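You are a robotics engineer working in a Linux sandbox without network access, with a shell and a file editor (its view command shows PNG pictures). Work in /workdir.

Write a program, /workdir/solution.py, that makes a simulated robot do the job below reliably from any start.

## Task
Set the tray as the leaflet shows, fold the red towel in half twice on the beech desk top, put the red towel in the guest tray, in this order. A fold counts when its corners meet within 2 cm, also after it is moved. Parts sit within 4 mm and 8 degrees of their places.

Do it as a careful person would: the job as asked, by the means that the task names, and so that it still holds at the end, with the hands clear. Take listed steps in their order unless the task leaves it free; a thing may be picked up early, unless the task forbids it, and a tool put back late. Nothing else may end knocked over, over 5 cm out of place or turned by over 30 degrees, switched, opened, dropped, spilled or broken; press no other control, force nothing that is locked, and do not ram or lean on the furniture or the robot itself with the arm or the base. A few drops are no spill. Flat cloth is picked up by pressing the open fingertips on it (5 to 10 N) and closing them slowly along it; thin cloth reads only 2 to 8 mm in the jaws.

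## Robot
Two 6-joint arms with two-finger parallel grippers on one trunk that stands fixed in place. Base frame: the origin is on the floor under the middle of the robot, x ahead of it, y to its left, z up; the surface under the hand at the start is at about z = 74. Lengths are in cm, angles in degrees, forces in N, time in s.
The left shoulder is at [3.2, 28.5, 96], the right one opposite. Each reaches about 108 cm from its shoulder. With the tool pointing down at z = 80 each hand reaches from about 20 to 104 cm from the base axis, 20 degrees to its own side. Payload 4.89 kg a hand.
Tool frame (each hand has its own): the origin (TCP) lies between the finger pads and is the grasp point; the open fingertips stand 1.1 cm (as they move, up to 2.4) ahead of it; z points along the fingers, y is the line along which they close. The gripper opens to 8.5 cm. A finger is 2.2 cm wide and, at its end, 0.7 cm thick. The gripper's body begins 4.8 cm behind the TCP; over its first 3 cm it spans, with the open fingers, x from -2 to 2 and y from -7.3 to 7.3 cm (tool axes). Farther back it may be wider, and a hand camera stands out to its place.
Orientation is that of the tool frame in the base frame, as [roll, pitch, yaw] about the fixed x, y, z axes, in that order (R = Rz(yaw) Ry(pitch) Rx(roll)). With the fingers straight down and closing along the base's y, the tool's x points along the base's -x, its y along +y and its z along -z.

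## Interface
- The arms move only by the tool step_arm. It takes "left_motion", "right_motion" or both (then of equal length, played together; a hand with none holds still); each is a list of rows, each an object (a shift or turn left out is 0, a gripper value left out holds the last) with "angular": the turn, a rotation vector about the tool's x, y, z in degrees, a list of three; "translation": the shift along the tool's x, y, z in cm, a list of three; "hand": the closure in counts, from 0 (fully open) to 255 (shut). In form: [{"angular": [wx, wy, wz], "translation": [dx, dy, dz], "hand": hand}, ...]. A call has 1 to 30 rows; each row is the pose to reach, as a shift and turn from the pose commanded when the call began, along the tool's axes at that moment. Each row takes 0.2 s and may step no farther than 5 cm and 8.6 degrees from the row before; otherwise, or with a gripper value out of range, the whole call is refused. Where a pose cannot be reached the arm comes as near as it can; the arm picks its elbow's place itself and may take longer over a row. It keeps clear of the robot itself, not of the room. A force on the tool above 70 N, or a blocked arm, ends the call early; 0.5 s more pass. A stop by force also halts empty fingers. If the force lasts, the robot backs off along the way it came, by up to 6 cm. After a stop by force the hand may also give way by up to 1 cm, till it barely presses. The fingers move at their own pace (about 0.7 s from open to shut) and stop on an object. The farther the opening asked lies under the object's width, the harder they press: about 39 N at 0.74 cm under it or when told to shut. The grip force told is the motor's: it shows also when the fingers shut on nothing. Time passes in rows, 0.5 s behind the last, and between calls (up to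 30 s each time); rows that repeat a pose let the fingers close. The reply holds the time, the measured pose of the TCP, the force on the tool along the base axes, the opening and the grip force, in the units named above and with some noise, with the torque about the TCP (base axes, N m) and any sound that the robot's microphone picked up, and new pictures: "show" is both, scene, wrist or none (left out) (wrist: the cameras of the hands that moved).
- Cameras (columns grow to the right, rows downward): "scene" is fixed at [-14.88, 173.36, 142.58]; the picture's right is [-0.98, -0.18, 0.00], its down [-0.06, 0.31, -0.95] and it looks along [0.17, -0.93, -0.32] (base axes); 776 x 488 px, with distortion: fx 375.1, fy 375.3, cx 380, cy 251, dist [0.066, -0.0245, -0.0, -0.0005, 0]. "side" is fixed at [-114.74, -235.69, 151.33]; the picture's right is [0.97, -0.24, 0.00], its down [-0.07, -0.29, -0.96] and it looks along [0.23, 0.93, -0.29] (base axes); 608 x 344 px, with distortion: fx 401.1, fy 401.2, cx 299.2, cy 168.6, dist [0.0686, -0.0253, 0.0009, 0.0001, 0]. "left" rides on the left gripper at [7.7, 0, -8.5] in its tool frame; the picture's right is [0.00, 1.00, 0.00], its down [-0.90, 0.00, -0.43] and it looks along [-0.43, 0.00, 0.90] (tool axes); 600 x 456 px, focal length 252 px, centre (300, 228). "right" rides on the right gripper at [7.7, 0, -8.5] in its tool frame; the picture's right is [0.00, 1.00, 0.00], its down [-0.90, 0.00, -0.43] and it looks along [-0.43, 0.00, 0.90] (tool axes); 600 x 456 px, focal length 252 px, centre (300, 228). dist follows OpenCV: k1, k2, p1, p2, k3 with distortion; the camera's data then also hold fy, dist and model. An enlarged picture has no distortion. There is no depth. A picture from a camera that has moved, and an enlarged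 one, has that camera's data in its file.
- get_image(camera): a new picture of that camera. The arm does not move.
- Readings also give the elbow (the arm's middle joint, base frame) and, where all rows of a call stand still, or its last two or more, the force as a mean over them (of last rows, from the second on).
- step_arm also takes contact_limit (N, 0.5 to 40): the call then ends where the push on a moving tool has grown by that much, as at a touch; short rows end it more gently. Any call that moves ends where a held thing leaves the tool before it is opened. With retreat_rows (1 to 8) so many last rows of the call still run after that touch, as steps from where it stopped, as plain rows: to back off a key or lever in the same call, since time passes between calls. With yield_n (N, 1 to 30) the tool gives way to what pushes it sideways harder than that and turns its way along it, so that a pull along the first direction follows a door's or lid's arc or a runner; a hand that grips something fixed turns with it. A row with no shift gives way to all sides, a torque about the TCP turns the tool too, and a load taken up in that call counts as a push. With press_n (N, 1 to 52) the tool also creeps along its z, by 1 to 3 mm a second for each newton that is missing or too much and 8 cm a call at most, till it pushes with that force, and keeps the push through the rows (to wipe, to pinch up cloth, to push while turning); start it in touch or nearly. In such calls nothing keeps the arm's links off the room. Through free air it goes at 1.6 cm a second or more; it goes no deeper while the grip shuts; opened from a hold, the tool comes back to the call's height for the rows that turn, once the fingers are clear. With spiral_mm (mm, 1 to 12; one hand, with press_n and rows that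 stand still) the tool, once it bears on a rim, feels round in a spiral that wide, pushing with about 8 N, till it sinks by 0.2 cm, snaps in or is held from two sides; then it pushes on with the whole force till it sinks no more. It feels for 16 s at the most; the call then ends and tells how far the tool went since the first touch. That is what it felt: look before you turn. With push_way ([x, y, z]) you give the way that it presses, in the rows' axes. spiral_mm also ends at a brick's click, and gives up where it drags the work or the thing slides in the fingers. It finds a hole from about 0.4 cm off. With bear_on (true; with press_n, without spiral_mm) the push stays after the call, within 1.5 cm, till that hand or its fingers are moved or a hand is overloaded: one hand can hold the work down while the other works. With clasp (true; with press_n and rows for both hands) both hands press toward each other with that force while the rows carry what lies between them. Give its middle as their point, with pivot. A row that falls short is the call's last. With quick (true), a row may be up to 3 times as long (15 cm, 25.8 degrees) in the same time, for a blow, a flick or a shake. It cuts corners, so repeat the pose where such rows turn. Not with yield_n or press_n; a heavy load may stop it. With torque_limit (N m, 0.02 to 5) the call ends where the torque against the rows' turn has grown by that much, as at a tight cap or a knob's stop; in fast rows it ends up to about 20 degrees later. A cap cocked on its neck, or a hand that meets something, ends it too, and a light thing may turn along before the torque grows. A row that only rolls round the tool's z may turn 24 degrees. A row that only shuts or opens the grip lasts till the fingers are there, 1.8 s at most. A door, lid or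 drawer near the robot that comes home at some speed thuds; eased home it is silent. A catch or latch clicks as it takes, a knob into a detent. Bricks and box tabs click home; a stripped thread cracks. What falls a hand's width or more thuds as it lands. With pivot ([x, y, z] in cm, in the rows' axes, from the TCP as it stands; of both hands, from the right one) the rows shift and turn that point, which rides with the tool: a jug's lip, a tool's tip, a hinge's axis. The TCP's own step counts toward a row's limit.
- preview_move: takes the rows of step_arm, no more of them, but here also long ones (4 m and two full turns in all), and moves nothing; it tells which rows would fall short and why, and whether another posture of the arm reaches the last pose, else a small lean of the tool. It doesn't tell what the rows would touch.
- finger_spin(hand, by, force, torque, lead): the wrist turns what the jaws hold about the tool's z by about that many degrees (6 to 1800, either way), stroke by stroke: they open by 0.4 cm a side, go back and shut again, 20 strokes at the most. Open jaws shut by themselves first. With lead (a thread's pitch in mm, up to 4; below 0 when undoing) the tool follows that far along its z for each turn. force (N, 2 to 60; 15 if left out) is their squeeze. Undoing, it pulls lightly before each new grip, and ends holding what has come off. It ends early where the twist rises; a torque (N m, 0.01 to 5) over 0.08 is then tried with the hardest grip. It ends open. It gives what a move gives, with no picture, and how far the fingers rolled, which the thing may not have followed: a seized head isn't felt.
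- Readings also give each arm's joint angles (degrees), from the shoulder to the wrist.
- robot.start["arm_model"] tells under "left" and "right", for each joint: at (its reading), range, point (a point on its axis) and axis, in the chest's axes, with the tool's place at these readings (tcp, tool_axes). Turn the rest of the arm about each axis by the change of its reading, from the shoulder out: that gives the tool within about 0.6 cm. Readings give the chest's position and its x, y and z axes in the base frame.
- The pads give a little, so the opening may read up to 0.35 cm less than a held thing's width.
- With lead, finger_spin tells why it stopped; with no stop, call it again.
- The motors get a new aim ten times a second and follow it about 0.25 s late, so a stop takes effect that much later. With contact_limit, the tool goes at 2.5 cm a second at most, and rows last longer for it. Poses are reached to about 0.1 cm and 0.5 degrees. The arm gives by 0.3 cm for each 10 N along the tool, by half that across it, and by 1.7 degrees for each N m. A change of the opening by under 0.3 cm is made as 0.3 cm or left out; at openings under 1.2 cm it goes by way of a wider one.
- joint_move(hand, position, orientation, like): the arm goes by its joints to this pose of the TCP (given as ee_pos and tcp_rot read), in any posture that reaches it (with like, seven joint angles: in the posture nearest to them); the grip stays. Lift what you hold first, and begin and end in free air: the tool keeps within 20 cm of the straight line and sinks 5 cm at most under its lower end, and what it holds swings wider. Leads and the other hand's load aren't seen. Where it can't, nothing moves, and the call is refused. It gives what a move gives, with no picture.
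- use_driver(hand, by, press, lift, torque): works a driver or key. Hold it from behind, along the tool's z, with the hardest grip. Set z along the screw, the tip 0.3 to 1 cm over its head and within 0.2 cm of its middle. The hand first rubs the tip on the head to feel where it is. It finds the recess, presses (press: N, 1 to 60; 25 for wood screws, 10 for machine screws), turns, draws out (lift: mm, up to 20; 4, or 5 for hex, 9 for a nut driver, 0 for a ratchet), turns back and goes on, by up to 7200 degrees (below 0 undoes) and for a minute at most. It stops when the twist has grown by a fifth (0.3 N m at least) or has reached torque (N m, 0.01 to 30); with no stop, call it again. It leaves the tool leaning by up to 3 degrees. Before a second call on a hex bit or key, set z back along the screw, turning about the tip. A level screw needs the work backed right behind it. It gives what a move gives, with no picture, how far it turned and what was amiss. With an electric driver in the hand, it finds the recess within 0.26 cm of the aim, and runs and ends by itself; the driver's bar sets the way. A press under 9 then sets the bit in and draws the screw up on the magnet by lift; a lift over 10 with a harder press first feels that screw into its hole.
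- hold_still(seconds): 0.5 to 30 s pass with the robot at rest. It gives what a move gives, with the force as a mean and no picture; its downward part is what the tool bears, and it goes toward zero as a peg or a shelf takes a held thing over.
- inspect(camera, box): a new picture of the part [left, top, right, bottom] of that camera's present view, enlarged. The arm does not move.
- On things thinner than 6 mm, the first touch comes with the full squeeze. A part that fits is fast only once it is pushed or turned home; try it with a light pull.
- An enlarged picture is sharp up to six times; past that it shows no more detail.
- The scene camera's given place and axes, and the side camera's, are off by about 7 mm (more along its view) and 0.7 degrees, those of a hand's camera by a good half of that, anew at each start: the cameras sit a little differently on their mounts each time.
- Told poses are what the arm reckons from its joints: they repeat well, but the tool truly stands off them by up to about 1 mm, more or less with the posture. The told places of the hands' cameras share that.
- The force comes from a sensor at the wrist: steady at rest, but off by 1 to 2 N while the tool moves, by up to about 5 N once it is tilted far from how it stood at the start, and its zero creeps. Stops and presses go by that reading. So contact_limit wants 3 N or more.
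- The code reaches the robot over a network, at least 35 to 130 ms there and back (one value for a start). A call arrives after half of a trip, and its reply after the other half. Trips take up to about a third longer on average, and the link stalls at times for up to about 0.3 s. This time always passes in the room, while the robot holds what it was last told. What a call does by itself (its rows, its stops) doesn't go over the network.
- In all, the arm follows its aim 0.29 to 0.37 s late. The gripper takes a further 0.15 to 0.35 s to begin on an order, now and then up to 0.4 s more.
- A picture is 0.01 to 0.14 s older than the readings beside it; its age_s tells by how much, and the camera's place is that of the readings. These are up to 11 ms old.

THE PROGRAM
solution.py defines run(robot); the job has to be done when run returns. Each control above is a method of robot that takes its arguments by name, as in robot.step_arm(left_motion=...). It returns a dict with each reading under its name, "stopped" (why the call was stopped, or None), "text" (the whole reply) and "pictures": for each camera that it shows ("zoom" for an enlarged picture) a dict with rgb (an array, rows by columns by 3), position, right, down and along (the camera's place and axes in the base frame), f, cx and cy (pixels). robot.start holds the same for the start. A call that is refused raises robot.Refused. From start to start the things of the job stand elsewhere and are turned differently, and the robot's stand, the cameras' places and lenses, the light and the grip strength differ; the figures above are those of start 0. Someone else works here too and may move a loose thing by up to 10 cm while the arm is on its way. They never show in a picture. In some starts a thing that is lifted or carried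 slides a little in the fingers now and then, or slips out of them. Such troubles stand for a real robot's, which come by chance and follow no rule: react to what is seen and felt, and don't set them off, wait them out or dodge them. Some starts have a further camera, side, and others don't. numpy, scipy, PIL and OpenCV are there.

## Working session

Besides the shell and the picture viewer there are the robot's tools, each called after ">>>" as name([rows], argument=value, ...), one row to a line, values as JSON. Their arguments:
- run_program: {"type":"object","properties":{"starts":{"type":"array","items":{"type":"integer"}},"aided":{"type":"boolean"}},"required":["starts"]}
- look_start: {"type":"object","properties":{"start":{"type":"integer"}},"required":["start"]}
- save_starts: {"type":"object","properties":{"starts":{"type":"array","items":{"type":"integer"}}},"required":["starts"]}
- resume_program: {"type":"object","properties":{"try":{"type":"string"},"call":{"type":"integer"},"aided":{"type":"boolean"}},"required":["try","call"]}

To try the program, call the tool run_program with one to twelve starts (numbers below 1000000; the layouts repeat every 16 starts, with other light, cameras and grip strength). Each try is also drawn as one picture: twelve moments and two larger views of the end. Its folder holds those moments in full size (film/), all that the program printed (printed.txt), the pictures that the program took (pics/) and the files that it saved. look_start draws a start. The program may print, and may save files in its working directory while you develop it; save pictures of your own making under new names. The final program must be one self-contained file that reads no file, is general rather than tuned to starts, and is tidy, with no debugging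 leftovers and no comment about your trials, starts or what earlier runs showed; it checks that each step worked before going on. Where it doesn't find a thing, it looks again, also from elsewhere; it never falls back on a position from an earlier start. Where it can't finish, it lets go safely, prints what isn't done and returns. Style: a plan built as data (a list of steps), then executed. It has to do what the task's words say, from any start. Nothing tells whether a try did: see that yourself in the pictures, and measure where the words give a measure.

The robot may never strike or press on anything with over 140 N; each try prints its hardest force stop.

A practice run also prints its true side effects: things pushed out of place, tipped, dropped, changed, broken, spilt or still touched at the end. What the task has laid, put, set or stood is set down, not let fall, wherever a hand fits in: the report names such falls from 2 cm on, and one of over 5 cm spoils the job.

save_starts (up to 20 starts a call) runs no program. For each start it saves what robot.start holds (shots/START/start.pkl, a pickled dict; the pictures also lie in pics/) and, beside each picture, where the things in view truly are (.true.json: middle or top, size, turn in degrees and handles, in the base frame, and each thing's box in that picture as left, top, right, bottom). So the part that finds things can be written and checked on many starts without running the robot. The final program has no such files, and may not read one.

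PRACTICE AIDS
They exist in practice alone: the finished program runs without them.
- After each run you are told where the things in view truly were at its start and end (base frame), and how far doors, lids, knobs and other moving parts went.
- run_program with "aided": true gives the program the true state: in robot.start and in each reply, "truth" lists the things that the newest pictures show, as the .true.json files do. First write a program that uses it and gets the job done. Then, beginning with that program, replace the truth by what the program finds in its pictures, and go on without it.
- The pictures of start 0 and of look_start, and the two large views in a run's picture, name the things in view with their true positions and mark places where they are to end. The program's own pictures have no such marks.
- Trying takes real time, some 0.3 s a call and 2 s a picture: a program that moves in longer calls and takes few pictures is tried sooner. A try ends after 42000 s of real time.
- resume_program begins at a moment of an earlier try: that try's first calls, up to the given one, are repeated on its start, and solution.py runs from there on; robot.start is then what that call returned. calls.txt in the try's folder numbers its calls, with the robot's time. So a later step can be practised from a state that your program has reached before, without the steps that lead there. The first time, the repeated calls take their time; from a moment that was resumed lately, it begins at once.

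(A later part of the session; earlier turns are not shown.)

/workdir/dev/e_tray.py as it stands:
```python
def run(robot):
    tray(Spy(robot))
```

```bash
cd /workdir && cat src/e_tray.py src/f_cloth.py
```

```text
# ---------------------------------------------------------------- setting the tray

@dataclass(frozen=True)
class Seat:
    """One step of the leaflet: a part, what it goes into, and how high it then stands in that."""

    part: Round
    base: Round
    rise: float
    yaw: float = 0.0


@dataclass
class Hold:
    """How a part sits in the right hand: its foot in the tool frame, and the pitch that stands it upright."""

    foot: np.ndarray
    pitch: float

    def pose(self, xy, z, yaw):
        pose = pose_at(xy, z, yaw, self.pitch * heading(yaw))
        pose[:3] -= axes_of(pose) @ self.foot
        return pose

    def state(self, pose):
        return np.append(pose[:3] + axes_of(pose) @ self.foot, pose[4:] - self.pitch * heading(pose[3]))


OVER_PARTS = CUP.height + 1.6
BESIDE_SEAT = np.array([-1.5, 7.5, 0.0])


def grasp_pose(part, foot, yaw, pitch):
    return tip_pose(foot, foot[2] + part.tips, part.width, yaw, pitch * heading(yaw))


def choose_grasp(bench, seat):
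    """A yaw that keeps the fingers clear of the other parts, and the least pitch that reaches both ends."""
    part, foot = seat.part, bench.places[seat.part]
    target = bench.places[seat.base] + seat.rise * UP

    def room(yaw):
        jaws, least = across(heading(yaw)), 2.0
        for other in PARTS:
            offset, top = bench.places[other][:2] - foot[:2], bench.places[other][2] + other.height - foot[2]
            for half_span, half_width, low in ((part.width / 2 + 2.5, 1.2, part.tips - 0.5), (6.3, 2.0, part.tips + 3.0)):
                if other is not part and top > low:
                    nearest = jaws * np.clip(offset @ jaws, -half_span, half_span)
                    least = min(least, gap(offset, nearest) - half_width - other.face[1])
        return least - 0.004 * abs(yaw - seat.yaw)

    for pitch in (0.0, 5.0, 10.0, 15.0, 20.0, 25.0):
        def reaches(place, yaw, lift):
            return bench.arms.spare_reach("right", shifted(grasp_pose(part, place, yaw, pitch), z=lift)) > 1.5

        yaws = [yaw for yaw in np.arange(-90.0, 91.0, 10.0) if reaches(foot, yaw, OVER_PARTS - part.tips)]
        roomy = yaws and room(max(yaws, key=room)) > 0.3 - pitch / 25
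        if roomy and reaches(target, seat.yaw, 7.0) and reaches(target + BESIDE_SEAT, 0.0, 7.0):
            return max(yaws, key=room), pitch
    raise Trouble(f"the {part.name} or its place is out of reach")


def sight(bench, shape, view, within):
    """The shape's foot as a close view shows it, at most so far from where it was; None if it is not there."""
    was = bench.places[shape]
    others = [place for other, place in bench.places.items() if other.colour == shape.colour and gap(place, was) > 4.0]
    guess, score = spot(shape, [view], was[2], near=was, within=within, taken=others)
    fits = [measure(shape, view, upright(foot), 0.7) for foot in ([was, guess] if score > 0.2 else [was])]
    state, share = max(fits, key=lambda fit: fit[1])
    note('   sight', shape.name, state[:3].round(2), 'was', was.round(2), 'share %.2f score %.2f' % (share, score))
    return state[:3] if share > 0.38 else None


def find_again(bench, part):
    """Look over the desk and the tray, from more than one side, for a part that is not where it was."""
    others = [bench.places[other] for other in PARTS if other is not part and other.colour == part.colour]
    views = []
    for xy, yaw in (((78.0, -25.0), 0.0), ((74.0, -4.0), 20.0), ((70.0, -45.0), -20.0)):
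        views.append(bench.view_from("right", xy, 32.0, yaw))
        foot, score = spot(part, views, bench.desk, taken=others)
        share = max(measure(part, view, upright(foot), 0.8)[1] for view in views)
        note('   find_again', part.name, foot.round(2), 'share %.2f score %.2f' % (share, score))
        if score > 0.3 and share > 0.45:
            bench.places[part] = foot
            return
    raise Trouble(f"the {part.name} is not to be found")


def check_hold(bench, part):
    if abs(bench.arms.opening("right") - part.width) > 0.6:
        raise Trouble(f"the {part.name} is not in the jaws")


def pick(bench, seat):
    """Take the part, and return how it is held."""
    arms, part = bench.arms, seat.part
    for _ in range(4):
        aim, (yaw, pitch) = bench.places[part], choose_grasp(bench, seat)
        above = shifted(grasp_pose(part, aim, yaw, pitch), z=OVER_PARTS - part.tips)
        transit = shifted(above, z=max(0.0, min(arms.pose("right")[2], bench.desk + 16.0) - above[2]))
        bench.go("right", bench.within_reach("right", transit), above, opening=OPEN, show="wrist")
        foot = sight(bench, part, bench.shown("right"), 11.0)
        if foot is None:
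            raise Trouble(f"the {part.name} is not where it was")
        bench.places[part] = foot
        if gap(foot, aim) < 1.0:
            break
    above = shifted(above, foot - aim)
    bench.go("right", above, opening=min(part.width + 3.0, OPEN))
    if arms.move({"right": [grasp_pose(part, foot, yaw, pitch)]}, contact_limit=6.0, show="wrist"):
        raise Trouble(f"the fingers met something on the way down to the {part.name}")
    state, share = measure(part, bench.shown("right"), upright(foot), 0.6)
    note('   between', (state[:3] - foot).round(2), 'share %.2f' % share)
    if share < 0.25:
        raise Trouble(f"the {part.name} is not between the fingers")
    if gap(state, foot) > 0.25:
        foot = bench.places[part] = state[:3]
        bench.go("right", grasp_pose(part, foot, yaw, pitch))
    arms.grip(["right"], part.width + 0.5, part.width - 0.8)
    check_hold(bench, part)
    pose = arms.measured("right")
    return Hold(axes_of(pose).T @ (foot - pose[:3]) * [1.0, 0.0, 1.0], pitch)


def carry_height(bench, part, start, end):
    """The lowest height of the part's foot that clears the tray's rim and all parts near the way."""
    height, way = bench.desk + 3.2, end[:2] - start[:2]
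    for other in PARTS:
        place = bench.places[other]
        nearest = start[:2] + way * np.clip((place[:2] - start[:2]) @ way / max(way @ way, 1e-6), 0.0, 1.0)
        distance = gap(place, nearest)
        if other is not part and distance < 10.5:
            height = max(height, place[2] + other.height + 1.3 - (0.0 if distance < 7.0 else part.tips))
    return height


def has_slid(bench, part, hold):
    """See in the newest picture whether the part has slid or swung in the fingers; if so, update the hold."""
    check_hold(bench, part)
    pose, view = bench.arms.measured("right"), bench.shown("right")
    ahead, expected = heading(pose[3]), hold.state(pose)
    ways = np.array([[*ahead, 0.0, 0.0, 0.0], [0.0, 0.0, 1.0, 0.0, 0.0], [*(0.26 * part.tips * ahead), 0.0, *(15.0 * ahead)]])
    state, share = measure(part, view, expected, 0.2)
    loose, loose_share = measure(part, view, expected, 1.2, ways)
    note('   held', part.name, (state - expected).round(2), '%.2f' % share, (loose - expected).round(2), '%.2f' % loose_share)
    if loose_share > 1.3 * share + 0.05:
        state, share = loose, loose_share
    if share < 0.25 or np.linalg.norm((state - expected) * [1.0, 1.0, 0.6, 0.06, 0.06]) < 0.25:
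        return False
    hold.foot = axes_of(pose).T @ (state[:3] - pose[:3]) * [1.0, 0.0, 1.0]
    hold.pitch = float((pose[4:] - state[3:]) @ ahead)
    return True


def sight_base(bench, seat, hold, height):
    """Hold the part beside its seat and see where that is.  The tray's other things move with it."""
    for lift in (0.0, 6.0, 12.0):
        was = bench.places[seat.base]
        pose = bench.within_reach("right", hold.pose(was + BESIDE_SEAT, height + lift, 0.0), 0.5)
        bench.go("right", pose, step=3.0, show="wrist")
        has_slid(bench, seat.part, hold)
        foot = sight(bench, seat.base, bench.shown("right"), 2.0 + lift)
        if foot is not None:
            for shape in RINGS + tuple(bench.seated):
                bench.places[shape] = bench.places[shape] + (foot - was)
            return
    raise Trouble(f"the {seat.base.name} is not where it was")


def place(bench, seat, hold):
    """Carry the held part over and let it down into its seat."""
    arms, part, start = bench.arms, seat.part, bench.places[seat.part]
    rim = bench.places[seat.base][2] + seat.base.height
    height = carry_height(bench, part, start, bench.places[seat.base] + BESIDE_SEAT)
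    bench.go("right", shifted(arms.pose("right"), z=height - start[2]), step=3.0)
    height = max(height, rim + 1.5)
    for attempt in range(3):
        sight_base(bench, seat, hold, height)
        target = bench.places[seat.base] + seat.rise * UP
        bench.go("right", *(hold.pose(target, z, seat.yaw) for z in (height, rim + 0.9)), step=2.5, show="wrist")
        if has_slid(bench, part, hold):
            bench.go("right", hold.pose(target, rim + 0.9, seat.yaw), step=2.5)
        seated = hold.pose(target, target[2], seat.yaw)
        if not (target[2] + 1.0 < rim and arms.move({"right": [shifted(seated, z=0.8)]}, contact_limit=4.0)):
            arms.move({"right": [shifted(seated, z=-0.8)]}, step=0.25, contact_limit=3.5)
        check_hold(bench, part)
        note('   seat error', (arms.pose("right") - seated).round(2))
        if arms.pose("right")[2] < seated[2] + 0.3:
            break
        if attempt == 2:
            arms.rest(["right"], press_n=6.0, spiral_mm=4.0)
        else:
            bench.go("right", hold.pose(target, height, seat.yaw), step=2.5)
    bench.places[part] = hold.state(arms.pose("right"))[:3]
    release(bench, part)


def release(bench, part):
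    bench.arms.grip(["right"], part.width + 0.4, part.width + 1.8)
    bench.go("right", shifted(bench.arms.pose("right"), z=part.height - part.tips + 2.5), step=2.5, show="wrist")


def put_back(bench, part, hold, foot):
    """Stand a held part on the desk again where it came from."""
    yaw, high = bench.arms.pose("right")[3], bench.desk + 12.0
    bench.go("right", bench.raised("right", 12.0 + hold.foot[2]), *(hold.pose(foot, z, yaw) for z in (high, foot[2] + 2.0)), step=3.0)
    bench.arms.move({"right": [hold.pose(foot, foot[2] - 1.0, yaw)]}, step=0.25, contact_limit=4.0)
    bench.places[part] = foot
    release(bench, part)


def is_seated(bench, seat, view):
    target = upright(bench.places[seat.base] + seat.rise * UP)
    state, share = measure(seat.part, view, target, 0.5)
    loose, loose_share = measure(seat.part, view, state, 0.2, np.diag([1.0, 1.0, 1.0, 10.0, 10.0])[2:])
    note('   seated?', seat.part.name, (state - target).round(2), '%.2f' % share, (loose - target).round(2), '%.2f' % loose_share)
    if share > 0.3:
        bench.places[seat.part] = state[:3]
    return share > 0.4 and gap(state, target) < 0.35 and np.linalg.norm(loose[3:]) < 6.0


def set_part(bench, seat):
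    """Seat one part, and see that it sits."""
    part = seat.part
    for _ in range(5):
        hold = None
        try:
            hold = pick(bench, seat)
            source = bench.places[part]
            place(bench, seat, hold)
            if is_seated(bench, seat, bench.shown("right")):
                bench.seated.append(part)
                return
        except Trouble as trouble:
            print("once more:", trouble)
            if hold and abs(bench.arms.opening("right") - part.width) < 0.6:
                put_back(bench, part, hold, source)
            else:
                bench.go("right", bench.raised("right", 17.0), opening=OPEN)
                find_again(bench, part)
    raise Trouble(f"the {part.name} could not be seated")


# ---------------------------------------------------------------- seeing the towel

TOWEL_LONG, TOWEL_SHORT = 38.8, 27.3
GRID = plane(WORK_X, WORK_Y, 0.0)[..., :2]


def disc(radius):
    ticks = np.arange(-round(radius / CELL), round(radius / CELL) + 1) * CELL
    return np.hypot(*np.meshgrid(ticks, ticks)) <= radius + 0.05


def within(xy, radius):
    return np.linalg.norm(GRID - xy[:2], axis=-1) < radius


@dataclass
class Corner:
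    """A point of the silhouette that juts out, the way into the cloth from it, and its angle."""

    tip: np.ndarray
    inward: np.ndarray
    angle: float


@dataclass
class Box:
    """The rectangle that the silhouette fills best."""

    centre: np.ndarray
    axes: np.ndarray  # the directions of its long and its short side
    size: np.ndarray
    misfit: float     # how far the silhouette's farthest part stands out of it


class Cloth:
    """The towel's silhouette and check pattern on the work area, as one view shows them."""

    def __init__(self, bench, view, height=0.3):
        grid = plane(WORK_X, WORK_Y, bench.desk + height)
        pixels, rings = view.project(grid), np.mean([bench.places[ring][:2] for ring in RINGS], axis=0)
        crockery = (GRID[..., 0] > rings[0] - 4.5) & (GRID[..., 1] < rings[1] + 11.0)
        self.view, self.seen = view, view.sees(grid)
        red = ndimage.binary_opening(self.seen & ~crockery & (sample(view.colour("towel"), pixels) > 0.5), disc(0.4))
        bright = sample(view.tone[..., 0], pixels)
        pale = (sample(view.colour("pale"), pixels) > 0.5) & (bright > np.sum(bright[red]) / max(red.sum(), 1) - 0.5)
        cloth = red | pale & self.seen & ndimage.binary_dilation(red, disc(1.0))
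        patches, _ = ndimage.label(ndimage.binary_fill_holes(ndimage.binary_closing(cloth, disc(0.75))))
        self.mask = patches == 1 + np.argmax(np.bincount(patches.ravel(), minlength=2)[1:])
        self.points = GRID[self.mask]
        self.share = len(self.points) * CELL ** 2 / (TOWEL_LONG * TOWEL_SHORT)
        self.pattern = sample(view.chroma()[..., 0], pixels)

    def is_whole(self):
        return self.share > 0.08 and self.seen[ndimage.binary_dilation(self.mask, iterations=2)].all()

    def corner_at(self, tip, radius=5.0):
        near = self.mask & within(tip, radius)
        return Corner(tip, unit(GRID[near].mean(axis=0) - tip), 360.0 * near.sum() / disc(radius).sum())

    def corners(self, radius=3.5):
        kernel = disc(radius).astype(np.float32)
        cover = cv2.filter2D(self.mask.astype(np.float32), -1, kernel / kernel.sum())
        cover[~self.mask] = 1.0
        tips = (cover == ndimage.minimum_filter(cover, size=int(6.0 / CELL))) & (cover < 0.42)
        return [self.corner_at(tip) for tip in GRID[tips]]

    def weave(self, xy, radius):
        """The direction of the uppermost stripes around a point, up to a quarter turn, and how evenly they run (0 to 1)."""
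        slope = ndimage.sobel(self.pattern, 0) + 1j * ndimage.sobel(self.pattern, 1)
        slope = slope[ndimage.binary_erosion(self.mask, iterations=2) & within(xy, radius)]
        power = np.abs(slope) ** 2 + 1e-6
        mean = np.sum(slope ** 4 / power) / (power.sum() + 1e-6)
        return np.angle(mean, deg=True) / 4, abs(mean)

    def span(self, along, aside, low, high):
        """Where the cloth begins and ends along a direction, over a band of places across it."""
        position, offset = self.points @ along, self.points @ aside
        lines = [position[np.abs(offset - middle) < 0.3] for middle in np.arange(low, high, 0.5)]
        ends = [(line.min(), line.max()) for line in lines if len(line)]
        if not ends:
            raise Trouble("the towel is out of shape")
        return np.median(ends, axis=0)

    def box(self):
        angle, _ = self.weave(self.points.mean(axis=0), 25.0)
        axes = np.array(sorted((heading(angle), heading(angle + 90.0)), key=lambda axis: -np.std(self.points @ axis)))
        spans = np.array([self.span(along, aside, *np.percentile(self.points @ aside, (10, 90)))
                          for along, aside in (axes, axes[::-1])])
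        centre, size = spans.mean(axis=1) @ axes, spans[:, 1] - spans[:, 0]
        return Box(centre, axes, size, float(np.max(np.abs((self.points - centre) @ axes.T) - size / 2)))

    def stripes_along(self, start, end):
        """How plainly unbroken stripes run beside this line, as they do beside an edge that lies uppermost."""
        along = unit(end - start)
        inward = across(along) * np.sign((self.points.mean(axis=0) - start) @ across(along))
        way, depth = (GRID - start) @ along, (GRID - start) @ inward
        band = ndimage.binary_erosion(self.mask, iterations=2) & (way > 2.0) & (way < gap(start, end) - 9.0) & (np.abs(depth - 3.5) < 3.5)
        if band.sum() * CELL ** 2 < 60.0:
            return 0.0
        values = (self.pattern[band] - self.pattern[band].mean()) / self.pattern[band].std()
        return max(abs(np.mean(values * np.exp(2j * np.pi * (depth + slope * way)[band] / period)))
                   for period in np.arange(3.6, 4.9, 0.2) for slope in np.linspace(-0.08, 0.08, 9))

    def neatness(self, corner):
        return self.weave(corner.tip + 3.5 * corner.inward, 3.5)[1]

    def free_edge(self):
        """The left and the right corner of a long edge that lies uppermost across the desk, or None."""
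        choices = []
        for first, second in itertools.permutations(self.corners(), 2):
            length = gap(first.tip, second.tip)
            if 32.0 < length < 42.0 and abs(first.tip[1] - second.tip[1]) > 0.6 * length and self.neatness(first) > 0.38:
                stripes = self.stripes_along(first.tip, second.tip)
                score = stripes + 0.5 * (self.neatness(first) + self.neatness(second)) - 0.015 * abs(length - TOWEL_LONG)
                if stripes > 0.27:
                    choices.append((score - 0.004 * max(second.angle - 100.0, 0.0), first, second))
        if choices:
            return sorted(max(choices, key=lambda choice: choice[0])[1:], key=lambda corner: -corner.tip[1])
```

```bash
cd /workdir && cat src/g_towel.py; cat dev/mock.py dev/rep.sh dev/log.sh dev/p.py dev/sheet.py dev/util.py
```

```text
# ---------------------------------------------------------------- handling the towel

PINCH_FORCE = 7.0
COMPARTMENT = np.array([24.4, 19.8])
AHEAD, LEFT = np.array([1.0, 0.0]), np.array([0.0, 1.0])


def work_centre(bench):
    """The middle of the free desk top beside the tray."""
    return np.array([bench.front + 17.0, max(bench.places[BIG_RING][1] + 40.0, 3.0)])


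def tray_centre(bench):
    """The middle of the tray's towel compartment, as the rings tell it."""
    return np.mean([bench.places[ring][:2] for ring in RINGS], axis=0) - (18.1, 0.0)


def fingertips(bench, hand):
    pose = bench.arms.pose(hand)
    return (pose[:3] + tip_length(0.0) * axes_of(pose)[:, 2])[:2]


def hand_at(bench, hand, xy, height, yaw, lean=(0.0, 0.0)):
    return bench.arms.reaching(hand, xy, bench.desk + height, yaw, lean=lean)


def hands_at(bench, grips, height, opening=0.0):
    """Poses for grips {hand: (place, yaw, lean)}.  A hand that stands close behind the other leans back from it."""
    poses, far = {}, None
    for hand in sorted(grips, key=lambda hand: -grips[hand][0][0]):
        xy, yaw, lean = grips[hand]
        if far:
            way = grips[far][0] - xy
            needed = poses[far][4:] @ unit(way) + 15.0 - 1.5 * (np.linalg.norm(way) - 15.0)
            lean = lean + max(needed, 0.0) * ramp(unit(way)[0], 0.0, 0.5) * unit(way)
        poses[hand], far = bench.arms.reaching(hand, xy, bench.desk + height, yaw, opening, lean), hand
    return poses


def along_path(stations):
    return {hand: [poses[hand] for poses in stations] for hand in stations[0]}


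def see_towel(bench, hand, xy, height=0.3):
    """Look down on the towel with one hand, the other out of the way; if need be from other places."""
    other, = set(HANDS) - {hand}
    for spot_xy in (xy, None, (75.0, 32.0 * SIDE[hand]), None, (72.0, 0.0), None):
        if spot_xy is None and cloth.share > 0.02:
            spot_xy = cloth.points.mean(axis=0)
        if spot_xy is not None:
            above = bench.within_reach(hand, pose_at(spot_xy, bench.desk + 38.0))
            bench.go_both({hand: [bench.raised(hand, 14.0), above], other: [bench.raised(other, 14.0), bench.parked(other)]},
                          opening=OPEN, show="wrist")
            cloth = Cloth(bench, bench.shown(hand), height)
            snapshot(bench, hand, cloth)
            if cloth.is_whole():
                return cloth
    raise Trouble("the towel is not to be seen")


def check_pinch(bench, hands):
    for hand in hands:
        if not 0.08 < bench.arms.opening(hand) < 2.0:
            raise Trouble(f"the towel is not in the {hand} hand")


def touch(bench, cloth, grips, opening, force=PINCH_FORCE):
    """Press the open fingertips on the cloth, if it still lies as it did.  Grips are {hand: (place, yaw, lean)}."""
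    arms, hands = bench.arms, list(grips)
    bench.go_both(along_path([hands_at(bench, grips, height, opening) for height in (12.0, 0.9)]), opening=opening, show="wrist")
    for hand, (xy, _, _) in grips.items():
        close = Cloth(bench, bench.shown(hand))
        shown = close.seen & cloth.seen & within(xy, 10.0)
        note('   pinch at', hand, np.round(xy, 1), 'changed %.2f' % np.mean((close.mask != cloth.mask)[shown]))
    for _ in range(4):
        arms.rest(hands, 4, press_n=force)
        if min(arms.force(hand)[2] for hand in hands) > 0.7 * force:
            return
    raise Trouble("the fingers do not bear on the towel")


def lift_off(bench, hands):
    bench.go_both({hand: [shifted(bench.arms.pose(hand), z=3.0)] for hand in hands}, step=2.0, show="wrist")
    note('   pinched', [bench.arms.opening(hand) for hand in hands])
    check_pinch(bench, hands)


def pinch(bench, cloth, grips, opening, force=PINCH_FORCE):
    """Gather the cloth between the fingertips into a ridge, and raise it a little."""
    touch(bench, cloth, grips, opening, force)
    bench.arms.grip(list(grips), *np.linspace(opening, 1.3, int(opening))[1:], 0.0, press_n=force, show="wrist")
    lift_off(bench, list(grips))


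def corner_grip(corner, depth, yaw_near=0.0):
    """The grip across a corner, with the yaw nearest to the one given."""
    return corner.tip + depth * corner.inward, yaw_near + wrap(bearing(corner.inward) - yaw_near, 180.0), (0.0, 0.0)


def carry(bench, paths, step=2.5):
    bench.go_both(paths, step=step, show="wrist")
    check_pinch(bench, paths)


def let_go(bench, hands, opening=4.5, **options):
    bench.arms.grip(hands, *np.linspace(0.0, opening, 5 if options else 3)[1:], **options)
    bench.go_both({hand: [bench.within_reach(hand, shifted(bench.arms.pose(hand), z=9.0))] for hand in hands}, step=3.0)


class Line:
    """The towel hanging between both hands, as from a clothes line."""

    def __init__(self, bench):
        left, right = (fingertips(bench, hand) for hand in HANDS)
        self.bench = bench
        self.middle, self.width, self.angle = (left + right) / 2, gap(left, right), 90.0 + wrap(bearing(left - right) - 90.0)
        self.twists = {hand: bench.arms.pose(hand)[3] - self.angle for hand in HANDS}
        self.height = 3.0

    def _poses(self, middle, height, angle):
        half = heading(angle) * self.width / 2
        return hands_at(self.bench, {hand: (middle + SIDE[hand] * half, angle + self.twists[hand], np.zeros(2)) for hand in HANDS}, height)

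    def go(self, *way):
        """Carry it through these places: (its middle, its height, its direction toward the left hand)."""
        states = [np.array([*self.middle, self.height, self.angle])]
        for middle, height, angle in way:
            count = int(abs(angle - states[-1][3]) / 15.0) + 1
            states += list(np.linspace(states[-1], [*middle, height, angle], count + 1)[1:])
        carry(self.bench, along_path([self._poses(state[:2], *state[2:]) for state in states[1:]]))
        self.middle, self.height, self.angle = way[-1]

    def stretch(self, most):
        """Draw the hands apart till the cloth between them pulls, and keep a width that just holds it straight."""
        arms, more = self.bench.arms, heading(self.angle) * (most - self.width) / 2
        arms.move({hand: [shifted(arms.pose(hand), SIDE[hand] * more)] for hand in HANDS}, step=0.5, contact_limit=3.0, show="wrist")
        check_pinch(self.bench, HANDS)
        self.width = gap(*(fingertips(self.bench, hand) for hand in HANDS)) - 0.7
        note('   stretched to', self.width + 0.7)

    def lay(self, hang, end, way, travel, angle):
        """Let the lower edge brush the desk, then lay all that hangs down behind the hands."""
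        start, brush = end - travel * way, max(travel - hang - 1.5, 4.0)
        self.go((start, hang + 2.0, angle))
        self.go((start + brush * way, hang - 2.0, angle), (end, 0.7, angle))


def pick_corner(bench, hand, cloth):
    """The most pointed corner that has room for the hand and lies within its reach."""
    free = bare_wood([cloth.view], bench.desk) | ~cloth.seen | ndimage.binary_dilation(cloth.mask, disc(1.5))
    things = GRID[~ndimage.binary_closing(free, disc(1.0), border_value=1) & (GRID[..., 0] > bench.front + 3.0)]
    middle = cloth.points.mean(axis=0)

    def cost(corner):
        xy, yaw, _ = corner_grip(corner, 3.0)
        room = np.linalg.norm(things - xy, axis=1).min(initial=10.0)
        reach = bench.arms.spare_reach(hand, tip_pose(xy, bench.desk, 0.0, yaw))
        evenness = cloth.weave(xy, 5.0)[1]
        return corner.angle - 3.0 * gap(corner.tip, middle) - 80.0 * evenness - 12.0 * room - 15.0 * min(reach, 2.0)

    note('      corners', [(c.tip.tolist(), round(c.angle), round(cloth.neatness(c), 2), round(cost(c))) for c in cloth.corners()])
    farthest = cloth.points[np.argmax(np.linalg.norm(cloth.points - middle, axis=1))]
    return min(cloth.corners() or [cloth.corner_at(farthest)], key=cost)


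def trail(bench, cloth):
    """Lift the towel by a corner with the left hand and draw it out lengthwise on the desk."""
    (x, y), corner = work_centre(bench), pick_corner(bench, "left", cloth)
    grip = corner_grip(corner, 2.8)
    pinch(bench, cloth, {"left": grip}, 4.8)
    turned = -90.0 if heading(grip[1]) @ corner.inward > 0 else 90.0
    way = (((x - 2.0, y + 6.0), 45.0), ((x - 2.0, y - 24.0), 45.0), ((x - 1.0, y - 14.0), 39.0), ((x, y + 26.0), 2.5))
    carry(bench, {"left": [hand_at(bench, "left", cloth.points.mean(axis=0), 26.0, grip[1])]
                          + [hand_at(bench, "left", place, height, turned) for place, height in way]}, step=3.3)


def lay_diagonal(bench):
    """Take the far end of the trailed towel too, and lay it down creased along its diagonal."""
    x, y = work_centre(bench)
    cloth = Cloth(bench, bench.view_from("right", (x, y - 8.0), 36.0))
    snapshot(bench, "right", cloth)
    if cloth.share < 0.08:
        raise Trouble("the towel is not to be seen")
    tail = cloth.points[np.argmax(np.linalg.norm(cloth.points - fingertips(bench, "left"), axis=1))]
    note('   tail', tail, 'length', gap(tail, fingertips(bench, "left")))
    if gap(tail, fingertips(bench, "left")) < 24.0:
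        raise Trouble("the towel is still bunched up")
    pinch(bench, cloth, {"right": corner_grip(cloth.corner_at(tail, 6.0), 3.0, 90.0)}, 6.0)
    line, front = Line(bench), bench.front
    line.width, line.twists = line.width - 1.0, {"left": bench.arms.pose("left")[3] - 90.0, "right": 0.0}
    line.go(((x, y), 12.0, 90.0), ((front + 28.0, y), 25.0, 90.0))
    line.stretch(44.0)
    line.go(((front + 31.0, y), 23.0, 90.0), ((front + 26.0, y), 18.0, 90.0), ((front + 8.0, y), 1.2, 90.0))
    let_go(bench, HANDS)


def lay_flat(bench, cloth, corners):
    """Lift a long edge by its corners till the towel hangs open, and lay it down with that edge leading."""
    (left, right), (x, y), front = corners, work_centre(bench), bench.front
    normal = across(left.tip - right.tip)
    way = AHEAD * np.sign(normal[0] * (normal @ (left.tip - cloth.points.mean(axis=0))))
    yaws = {hand: 45.0 * SIDE[hand] * way[0] for hand in HANDS}
    pinch(bench, cloth, {hand: corner_grip(corner, DEPTH, 0.8 * yaws[hand]) for hand, corner in zip(HANDS, corners)}, 2 * DEPTH)
    line = Line(bench)
    line.width, line.twists = min(line.width, 31.0), {hand: yaws[hand] - 90.0 for hand in HANDS}
    line.go(((x, y), 14.0, 90.0), (np.array([x, y]) - 8.0 * way, 28.0, 90.0))
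    line.stretch(38.0)
    if way[0] > 0:
        line.go(((front - 4.0, y), 27.5, 90.0))
        line.go(((front - 2.0, y), 22.5, 90.0), ((front + 12.0, y), 10.0, 90.0), ((front + 28.5, y), 0.7, 90.0))
    else:
        line.lay(25.5, np.array([front + 3.5, y]), way, 29.0, 90.0)
    bench.arms.rest(HANDS, 4, press_n=4.0)
    let_go(bench, HANDS, 2 * DEPTH, press_n=4.0)


def lies_flat(cloth):
    box = cloth.box()
    note('   flat? share %.2f' % cloth.share, box.centre.round(1), box.size.round(1), round(bearing(box.axes[0]), 1), round(box.misfit, 1),
         [(round(c.angle), round(cloth.neatness(c), 2)) for c in cloth.corners()])
    return cloth.share > 0.88 and abs(box.size[0] - TOWEL_LONG) < 1.6 and abs(box.axes[0][1]) > 0.95


def spread_towel(bench):
    """Lay the towel out flat, each time from the edge that lies best."""
    cloth, lays = see_towel(bench, "left", (75.0, 24.0)), 0
    for _ in range(7):
        if lies_flat(cloth) and lays >= 2:
            return cloth
        corners = cloth.free_edge()
        if corners and lays < 4:
            lays += 1
            lay_flat(bench, cloth, corners)
        else:
            lays = 0
            trail(bench, cloth)
            lay_diagonal(bench)
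        cloth = see_towel(bench, "left", work_centre(bench), 0.2)
    raise Trouble("the towel does not lie flat")


def crease_ends(cloth, inset):
    """The near and the far end of the line that halves the towel between its left and its right edge."""
    box = cloth.box()
    aside, away = (axis * np.sign(axis[index]) for axis, index in zip(box.axes, (1, 0)))
    ends = []
    for outward in (-away, away):
        end = box.centre @ outward + box.size[1] / 2
        middle = cloth.span(aside, outward, end - 5.5, end - 2.0).mean()
        ends.append(middle * aside + (cloth.span(outward, aside, middle - 2.5, middle + 2.5)[1] - inset) * outward)
    return ends


def hang_by_crease(bench, cloth, far_hand, opening, half):
    """Pinch both ends of the crease-to-be and lift it, so that the two halves hang side by side."""
    near, far = crease_ends(cloth, 1.6)
    near_hand, = set(HANDS) - {far_hand}
    yaw = bearing(far - near)
    pinch(bench, cloth, {far_hand: (far, yaw, (0.0, 0.0)), near_hand: (near, yaw, (0.0, 0.0))}, opening)
    line = Line(bench)
    line.width -= 0.3
    line.go((line.middle, half, line.angle))
    line.stretch(line.width + 4.0)
    return line


def check_folded(cloth, size, slack):
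    box = cloth.box()
    note('   folded? share %.3f' % cloth.share, box.centre.round(1), box.size.round(1), round(bearing(box.axes[0]), 1), round(box.misfit, 1))
    if np.any(np.abs(box.size - size) > slack) or box.misfit > 2.5:
        raise Trouble("the towel's edges do not meet")
    return box


def fold_once(bench, cloth):
    line = hang_by_crease(bench, cloth, "left", 5.0, TOWEL_LONG / 2)
    line.lay(TOWEL_LONG / 2 - 1.8, np.array([bench.front + 24.0, work_centre(bench)[1]]), AHEAD, 28.0, 90.0)
    let_go(bench, HANDS, 4.0)
    cloth = see_towel(bench, "right", work_centre(bench), 0.4)
    check_folded(cloth, (TOWEL_SHORT, TOWEL_LONG / 2), 2.0)
    return cloth


def fold_twice(bench, cloth):
    line, tray = hang_by_crease(bench, cloth, "right", WIDE, TOWEL_SHORT / 2), tray_centre(bench)
    line.lay(TOWEL_SHORT / 2 - 3.0, np.array([tray[0], max(tray[1] + 20.0, -19.0)]), -LEFT, 27.0, 180.0)
    let_go(bench, HANDS, 4.0)
    cloth = see_towel(bench, "right", (tray[0], tray[1] + 17.0), 0.8)
    check_folded(cloth, (TOWEL_LONG / 2, TOWEL_SHORT / 2), 3.0)
    return cloth


def find_tray(bench, view):
    """The middle of the tray's towel compartment."""
    guess, grid = tray_centre(bench), plane(WORK_X, WORK_Y, bench.desk + 1.8)
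    dark = np.where(view.sees(grid), 1.0 - sample(view.colour("wood"), view.project(grid)), 0.5).astype(np.float32)
    x, y = np.meshgrid(np.arange(-60, 61) * CELL, np.arange(-60, 61) * CELL, indexing="ij")
    outside = np.maximum(-x - 12.85, np.abs(y) - 10.5)
    kernel = np.where((np.abs(outside) < 1.3) & (x < 10.0), -np.sign(outside), 0.0)
    score = cv2.filter2D(dark, -1, (kernel / np.sum(kernel > 0)).astype(np.float32)) * within(guess, 12.0)
    centre = GRID[np.unravel_index(np.argmax(score), score.shape)]
    note('   tray', centre, 'guess', guess.round(1), 'score %.2f' % score.max())
    if score.max() < 0.5:
        raise Trouble("the tray is not to be seen")
    for shape in RINGS + PARTS:
        bench.places[shape] = bench.places[shape] + np.append(centre - guess, 0.0)
    return centre


def stow_towel(bench, cloth):
    """Take the folded towel by its crease and draw it over the rim into the tray."""
    arms, box, tray = bench.arms, cloth.box(), find_tray(bench, cloth.view)
    along, back = box.axes[0], box.axes[1] * np.sign(box.axes[1][1])
    crest = cloth.span(back, along, box.centre @ along - 2.0, box.centre @ along + 2.0)[0]
    xy = (box.centre @ along) * along + (crest + BITE - (BITE + 1.0) / 2) * back
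    touch(bench, cloth, {"right": (xy, bearing(back) - 90.0, 2.0 * back)}, BITE + 1.0)
    arms.grip_aside({"right": back}, BITE + 1.0, 1.3, press_n=PINCH_FORCE)
    arms.grip(["right"], 1.3, 0.0, press_n=PINCH_FORCE)
    lift_off(bench, ["right"])
    start, end = fingertips(bench, "right"), tray - (TOWEL_SHORT / 4 - BITE + 0.6) * LEFT
    carry(bench, {"right": [hand_at(bench, "right", place, height, 0.0) for place, height in
                            ((start - 0.7 * LIFT * LEFT, LIFT), (end + 0.8 * LIFT * LEFT, LIFT), (end, 1.1))]}, step=2.0)
    arms.grip_aside({"right": LEFT}, 0.9, BITE + 0.5)
    bench.go("right", shifted(arms.pose("right"), z=9.0), step=3.0)
    cloth = see_towel(bench, "right", tray, 1.3)
    check_folded(cloth, (TOWEL_LONG / 2, TOWEL_SHORT / 2), 3.0)
    if np.any(np.abs(cloth.points - find_tray(bench, cloth.view)).max(axis=0) > COMPARTMENT / 2 + 0.5):
        raise Trouble("the towel does not lie within the tray")
"""kinematic mock: flat synthetic pictures, checks rows and reach"""
import sys,os,pickle,numpy as np,cv2
from scipy.spatial.transform import Rotation as R
FRONT=float(sys.argv[1]); TY=float(sys.argv[2])
os.makedirs('/tmp/m_start%s'%sys.argv[3],exist_ok=True); os.chdir('/tmp/m_start%s'%sys.argv[3]); open('log.txt','w')
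sys.path.insert(0,'/workdir'); import solution as S
K=8; xs=np.arange(30,130,1/K); ys=np.arange(-90,90,1/K); X,Y=np.meshgrid(xs,ys,indexing='ij')
def draw(polys):
    im=np.zeros(X.shape+(3,),np.uint8); im[:]=(190,140,85); im[X<FRONT]=(90,88,85); im[(abs(X-FRONT-22.3)<18.5)&(abs(Y-TY)<10.5)]=(45,45,45)
    for P,ang in polys:
        m=np.zeros(X.shape,np.uint8); cv2.fillPoly(m,[np.int32([((p[1]+90)*K,(p[0]-30)*K) for p in P])],1)
        c,s=np.cos(np.radians(ang)),np.sin(np.radians(ang)); w=((X*c+Y*s)%4.4<1)|((Y*c-X*s)%4.4<1)
        im[(m>0)&~w]=(150,40,32); im[(m>0)&w]=(175,125,105)
    return im
def box(c,a,b): return [(c[0]+i*a/2,c[1]+j*b/2) for i,j in((1,1),(1,-1),(-1,-1),(-1,1))]
F=FRONT; Yc=max(TY+35.5,3)
STAGES=[[([(F+32,36),(F+14,42),(F+8,18),(F+18,14)],20)],
 [([(F+17,Yc+27),(F+8,Yc+2),(F+16,Yc-16),(F+26,Yc+4)],30)],
 [([(F+8,Yc+23.7),(F+8,Yc-23.7),(F+30.3,Yc-8)],-35+90),([(F+8,Yc+23.7),(F+8,Yc-23.7),(F+30.3,Yc+8)],55-0)],
 [(box((F+17,Yc),27.3,38.8),0)],[(box((F+15.5,Yc),27.3,38.8),0)],[(box((F+17,Yc),19.4,27.3),0)],[(box((F+16.7,max(TY+22,-14)+4),19.4,13.6),0)],[(box((F+16.7,TY),19.4,13.6),0)]]
STAGES[2][0]=(STAGES[2][0][0],-35); STAGES[2][1]=(STAGES[2][1][0],35)
IM=[draw(s) for s in STAGES]
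class Robot:
    Refused=ValueError
    def __init__(s):
        s.start=pickle.load(open('/workdir/shots/0/start.pkl','rb')); s.t=0; s.stage=0
        s.p={h:np.array(s.start[h+'_ee_pos'],float) for h in S.HANDS}; s.R={h:R.from_euler('xyz',s.start[h+'_tcp_rot'],degrees=True).as_matrix() for h in S.HANDS}; s.o=dict.fromkeys(S.HANDS,8.5); s.worst={}
    def pic(s,h):
        A=s.R[h]; eye=s.p[h]+A@[7.7,0,-8.5]; ax=[A@np.array(v) for v in([0,1,0],[-.903,0,-.43],[-.43,0,.903])]
        u,v=np.meshgrid((np.arange(600)-299.5)/252,(np.arange(456)-227.5)/252); d=u[...,None]*ax[0]+v[...,None]*ax[1]+ax[2]
        P=eye+d*((74-eye[2])/np.minimum(d[...,2:],-.01))
        return dict(rgb=cv2.remap(IM[s.stage],np.float32((P[...,1]+90)*K),np.float32((P[...,0]-30)*K),1,borderMode=cv2.BORDER_REPLICATE),position=eye,right=ax[0],down=ax[1],along=ax[2],f=252,cx=300,cy=228)
    def reply(s,hs=()):
        r=dict(t=round(s.t,1),stopped=None,text='',pictures={h:s.pic(h) for h in hs})
        for h in S.HANDS: r.update({h+'_ee_pos':s.p[h].round(2).tolist(),h+'_tcp_rot':R.from_matrix(s.R[h]).as_euler('xyz',degrees=True).round(1).tolist(),h+'_force':[0,0,0],h+'_opening':max(s.o[h],.3),h+'_grasp_force':0})
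        return r
    def inspect(s,**k): return s.reply()
    def get_image(s,camera): return s.reply([camera])
    def step_arm(s,show=None,**k):
        hs=[h for h in S.HANDS if h+'_motion' in k]; adv=False
        for h in hs:
            rows=k[h+'_motion']; assert 1<=len(rows)<=30; p0,R0=s.p[h],s.R[h]; was=s.o[h]
            for r in rows:
                p=p0+R0@r['translation']; A=R0@R.from_rotvec(r['angular'],degrees=True).as_matrix()
                assert np.linalg.norm(p-s.p[h])<5 and np.degrees(R.from_matrix(s.R[h].T@A).magnitude())<8.6,(p-s.p[h])
                s.p[h],s.R[h]=p,A
                if 'hand' in r: s.o[h]=8.5*(1-r['hand']/255)
                lean=S.unit(A[:2,2])*np.degrees(np.arccos(min(1,-A[2,2]))); yaw=S.bearing((S.swing(lean).T@A@S.TOOL_DOWN)[:,0])
                sp=s.arms.spare_reach(h,S.pose_at(p,p[2],yaw,lean))
                if sp<0.4 or abs(yaw)>140: print('  !!',h,p.round(1),round(yaw),lean.round(),round(sp,1),'stage',s.stage)
            if 'press_n' in k: s.p[h][2]=74+S.tip_length(s.o[h])
            adv|=was<.5 and s.o[h]>2
        if adv or (s.stage==0 and hs==['right'] and s.o['left']<.5): s.stage+=1
        s.t+=.2*len(rows)+.7
        return s.reply(hs if show else ())
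rob=Robot(); spy=S.Spy(rob); b=S.Bench(spy); rob.arms=b.arms; b.overview(); b.front=FRONT
b.places={x:np.array([FRONT+34.8,TY+(-4.5 if x not in(S.POT,S.SMALL_RING) else 4.9),74.5]) for x in S.PARTS+S.RINGS}
c=S.spread_towel(b)
for f in (S.fold_once,S.fold_twice,S.stow_towel): S.note('STEP',f.__name__); c=f(b,c)
print('ok',rob.t)
for d in /workdir/runs/$1_start*; do echo "== $d"; sed -n '/TRAY DONE/,$p' $d/log.txt | grep -vE "^#|      towel|      corners|      pair" | sed 's/^ *//' | cut -c1-${2:-170} | tr '\n' '|' | sed 's/|STEP/\nSTEP/g'; echo; grep STOP $d/log.txt | grep -v contact_limit | cut -c1-250; done
for d in "$@"; do echo "== $d"; sed -n '/TRAY DONE\|variant/,$p' /workdir/runs/$d/log.txt | grep -v inspect | sed -E 's/ [0-9]+s step_arm t=[0-9.]+//; s/, /,/g; s/\] \[[^]]*\] F/] F/g; s/show=(wrist|both)/P/; s/press_n=/p/' | cut -c1-200; done
"""p.py RUN cols scale n:key ...: raw pictures of replies"""
from util import *
d='/workdir/runs/'+sys.argv[1]; ims=[]; names=[]
for a in sys.argv[4:]:
    n,k=a.split(':'); k={'l':'left','r':'right','z':'zoom','s':'scene','d':'side'}[k]
    ims.append(reply(d,int(n))['pictures'][k]['rgb'][:,:,::-1].copy()); names.append(a)
mont(ims,'/workdir/view/a.png',int(sys.argv[2]),float(sys.argv[3]),names)
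"""sheet.py RUN k cols [first last]: rectified zooms with truth corners, one row per start"""
from util import *
rows=[]; k=float(sys.argv[2]); a,b=(int(x) for x in sys.argv[3:5]) if len(sys.argv)>3 else (0,99)
for d in sorted(glob.glob(f'/workdir/runs/{sys.argv[1]}_start*'),key=lambda d:int(d.split('start')[-1])):
    log=open(d+'/log.txt').read(); row=[]; F=state(d)[0].get('front',57.3); last=None
    for n,h in re.findall(r'^#(\d+) .*inspect.* camera=(\w+)',log,re.M):
        v=view(d,int(n),h,key='zoom'); t=truth(v.reply).get('red towel')
        if t and t['own_corners']==last: continue
        last=t and t['own_corners']; c=v.eye+v.axes[:,2]*0; ray=v.axes@np.append((v.size/2-v.centre)/v.focal,1); c=v.eye+ray*(74-v.eye[2])/ray[2]
        im=rect(v,int(F-3),int(F+35),int(c[1]-26),int(c[1]+26),k=k); row.append((im,d.split('start')[-1]+' #'+n))
    if row: rows.append(row[a:b])
n=max(map(len,rows)); blank=(np.zeros((5,5,3),np.uint8),''); cells=[(r+[blank]*n)[i] for r in rows for i in range(n)]
mont([c[0] for c in cells],'/workdir/view/a.png',n,1.0,[c[1] for c in cells])
import sys; sys.path[:0]=['/workdir/dev','/workdir']
from lib import *
import glob,pickle,time,os,re
from mont import mont
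np.set_printoptions(precision=2,suppress=True,linewidth=200)
def truth(r): return {(x['name']+('_top' if 'top' in x else '')):x for x in (r.get('truth') or [])}
def state(d):
    st=pickle.load(open(d+'/state.pkl','rb')); cams={}
    for h,(m,t) in st['cams'].items():
        cams[h]=Camera(); cams[h].mount=m; cams[h].tint=t
    return st,cams
def reply(d,n): return pickle.load(open(d+'/reply_%03d.pkl'%n,'rb'))
def view(d,n,h='right',cams=None,key=None):
    r=reply(d,n); cams=cams or state(d)[1]; p=r['pictures'][key or h]
    v=View(p,cams[h],r.get(h+'_opening',8.5)); v.bgr=p['rgb'][:,:,::-1].copy(); v.reply=r; return v
def dots(im,px,col=(0,255,0),k=1,r=1):
    for p in np.reshape(px,(-1,2)): cv2.circle(im,tuple(((p+.5)*k).astype(int).tolist()),r,col,-1)
def lastn(d,key):
    return [int(f[-7:-4]) for f in sorted(glob.glob(d+'/reply_*.pkl')) if key in pickle.load(open(f,'rb'))['pictures']]
def rect(v,x0=55,x1=98,y0=-22,y1=32,k=16,z=74.2,tr=None):
    g=plane(np.arange(x1,x0,-1/k),np.arange(y1,y0,-1/k),z); im=sample(v.bgr,v.project(g))
    for x in range(60,x1,5): cv2.putText(im,str(x),(0,int((x1-x)*k)+4),0,0.35,(255,255,255),1)
    for y in range(-50,y1,5): cv2.putText(im,'|%d'%y,(int((y1-y)*k)-1,im.shape[0]-3),0,0.35,(255,255,255),1)
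    t=truth(v.reply).get('red towel')
    if t:
        for i,c in enumerate(t['own_corners']):
            p=(int((y1-c[1])*k),int((x1-c[0])*k)); cv2.circle(im,p,3,(0,255,0),-1); cv2.putText(im,str(i+1),(p[0]+4,p[1]-4-8*(i%2)),0,0.4,(0,255,0),1)
    return im
import lib
lib.note=print; lib.snapshot=lambda *a:0
class B:
    def __init__(s,d):
        st,s.cameras=state(d); s.desk=st['desk']; s.wood=st['wood']; s.front=float(np.median(WORK_X[np.argmax(s.wood[:, np.abs(WORK_Y) < 20.0], axis=0)])); s.places={x:st['places'][x.name] for x in PARTS+RINGS}
def mark(im,p,x1=98,y1=32,k=16,col=(255,255,0),d=None):
    q=lambda p:(int((y1-p[1])*k),int((x1-p[0])*k)); cv2.circle(im,q(p),4,col,1)
    if d is not None: cv2.line(im,q(p),q(p[:2]+3*d),col,1)
```

```bash
cd /workdir && sh dev/log.sh 030_start63 | tail -60; ls runs/030_start63 | head -50; nproc; free -g
```

```text
== 030_start63
variant 0
#1 1s get_image camera=right TEXT taken
      towel [[69.2,-9.9,74.1],[68.5,17.8,74.1],[68.3,17.4,74.6],[70.0,-10.1,74.8]] 0.5 76.2
#2 | l14 [90.49,12.65,76.46] F[0.0,-0.1,0.5] o6.03 | r14 [90.34,-4.4,76.58] F[0.1,0.1,-0.1] o6.03 
#3 | l4 [90.47,12.61,76.16] F[0.1,-0.3,0.6] o6.03 | r4 [90.37,-4.41,76.13] F[0.3,0.2,0.0] o6.03 p2.5
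#4 | l14 [78.38,12.62,75.87] F[1.6,-0.5,3.4] o6.03 | r14 [81.98,-4.36,76.0] F[3.0,0.5,5.1] o6.09 p2.5
#5 | l4 [81.39,12.66,84.79] F[-0.4,0.2,0.2] o6.03 | r4 [84.87,-4.35,84.75] F[0.2,-0.1,0.0] o6.03 
#6 | l11 [61.96,41.97,102.09] F[-0.1,0.0,0.3] o8.52 | r11 [71.75,3.81,111.97] F[-0.1,-0.1,-0.1] o8.52 P
      towel [[66.4,-12.9,74.1],[60.5,14.1,74.1],[60.2,13.6,74.7],[67.3,-13.0,74.7]] 0.49 76.5
   TRUTH [[66.4,-12.9,74.1],[60.5,14.1,74.1],[60.2,13.6,74.7],[67.3,-13.0,74.7]] all 27.95
h7 13.681553840637207 [ 66.6957634  -12.84463989] [60.13036695 14.12543034] 18.888628475368023 27.75768544524908 27.098520532250404
#8 | l2 [62.0,41.92,102.08] F[0.0,-0.2,0.5] o8.52 
#9 | r21 [54.38,11.09,75.12] F[0.4,-0.3,-1.7] o5.52 
#10 | r5 [60.22,12.47,75.06] F[0.4,-0.3,-1.6] o5.52 P
#11 | r4 [59.87,12.4,76.69] F[0.2,0.0,-1.7] o5.52 P
#12 | r10 [59.23,12.25,75.01] F[0.4,-0.1,-1.6] o1.29 
#13 | r2 [59.24,12.24,75.01] F[0.3,0.2,-1.6] o0.24 P
      towel [[66.4,-12.9,74.1],[60.5,14.1,74.5],[60.2,13.6,74.7],[67.3,-13.0,74.7]] 0.5 76.5
clamped 0.24
#14 | l11 [75.56,15.79,77.14] F[-0.1,0.1,0.9] o3.99 P
      towel [[66.4,-12.9,74.1],[60.6,14.2,74.5],[60.2,13.6,74.7],[67.3,-13.0,74.7]] 0.5 76.5
   pinch at left [75.5 15.9] changed 0.02
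#15 | l4 [75.57,15.85,76.5] F[-0.5,0.6,2.9] o3.99 p7.0
#16 | l4 [75.57,15.84,76.47] F[-1.2,0.1,7.0] o4.05 p7.0
#17 | l7 [75.91,14.54,76.61] F[0.7,1.4,8.0] o1.17 p7.0
#18 | l2 [75.91,14.49,76.6] F[-0.4,-1.1,6.8] o0.33 p7.0 P
      towel [[66.7,-12.8,74.1],[60.6,14.1,74.5],[60.2,13.6,74.7],[67.6,-12.8,74.6]] 0.5 76.4
#19 | l14 [78.33,4.2,84.81] F[-1.7,0.1,0.7] o0.27 | r14 [62.22,0.34,85.36] F[1.9,0.5,-1.4] o0.24 P
      towel [[66.9,-13.0,74.1],[64.4,0.9,86.2],[63.7,0.7,85.7],[67.8,-13.1,74.7]] 0.31 86.2
#20 | l14 [80.76,-6.26,77.55] F[-3.7,-1.3,1.1] o0.33 | r14 [65.27,-11.54,76.4] F[3.5,1.6,0.4] o0.27 P
      towel [[66.9,-13.0,74.1],[67.2,-12.9,75.5],[66.5,-12.0,75.7],[67.8,-13.1,74.4]] 0.25 78.7
#21 | r7 [66.3,-11.34,78.01] F[0.4,0.3,-1.4] o4.05 P
      towel [[66.8,-13.1,74.1],[67.2,-12.7,76.2],[67.1,-12.7,75.7],[67.8,-13.1,74.6]] 0.25 78.8
#22 | r10 [60.05,-12.83,88.96] F[0.5,0.3,-1.4] o4.05 P
      towel [[66.8,-13.1,74.1],[67.2,-12.8,75.9],[67.1,-12.7,75.6],[67.8,-13.1,74.6]] 0.25 78.8
#23 | l5 [81.21,-7.65,77.85] F[-0.3,0.4,0.4] o3.00 P
      towel [[66.8,-13.1,74.1],[67.4,-12.8,74.9],[66.8,-12.9,74.5],[67.7,-13.1,74.5]] 0.25 79.1
#24 | l9 [81.64,-9.98,84.37] F[0.2,0.3,0.2] o3.00 P TEXT left hand out of reach,approached as far as the arm can: row 6 (row 6: joint 3 at its end (1 is at the shoulder); short by 0.8 cm and 0.0 degre
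      towel [[66.8,-13.1,74.1],[66.5,-12.8,74.7],[66.8,-12.9,74.3],[67.7,-13.2,74.3]] 0.26 77.7
FAILED the left hand was stopped: it fell short
85 -12 right hand would fall short: row 2 (row 2: joint 4 at its end (1 is at the shoulder); short by 7.4 cm and 1.0 degrees; another posture of the arm reaches the last pose)
85 14 right hand would fall short: row 1,2 (row 1: the arm would meet the other arm; short by 18.0 cm and 111.0 degrees; another posture of the arm reaches the last pose)
95 -12 right hand would fall short: row 2 (row 2: joint 4 at its end (1 is at the shoulder); short by 21.0 cm and 0.0 degrees; another posture of the arm reaches the last pose)
95 14 right hand would fall short: row 1,2 (row 1: the arm would meet the other arm; short by 19.4 cm and 119.0 degrees; another posture of the arm reaches the last pose)
105 -12 right hand would fall short: row 1,2 (row 1: joint 4 at its end (1 is at the shoulder); short by 1.7 cm and 29.0 degrees; another posture of the arm reaches the last pose)
105 14 right hand would fall short: row 1,2 (row 1: the arm would meet the other arm; short by 20.4 cm and 127.0 degrees; another posture of the arm reaches the last pose)
calls.txt
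film
film.png
log.txt
pics
printed.txt
reply_001.pkl
reply_006.pkl
reply_007.pkl
reply_010.pkl
reply_011.pkl
reply_013.pkl
reply_014.pkl
reply_018.pkl
reply_019.pkl
reply_020.pkl
reply_021.pkl
reply_022.pkl
reply_023.pkl
reply_024.pkl
solution.py
state.pkl
2
               total        used        free      shared  buff/cache   available
Mem:               3           0           3           0           0           3
Swap:              0           0           0
```

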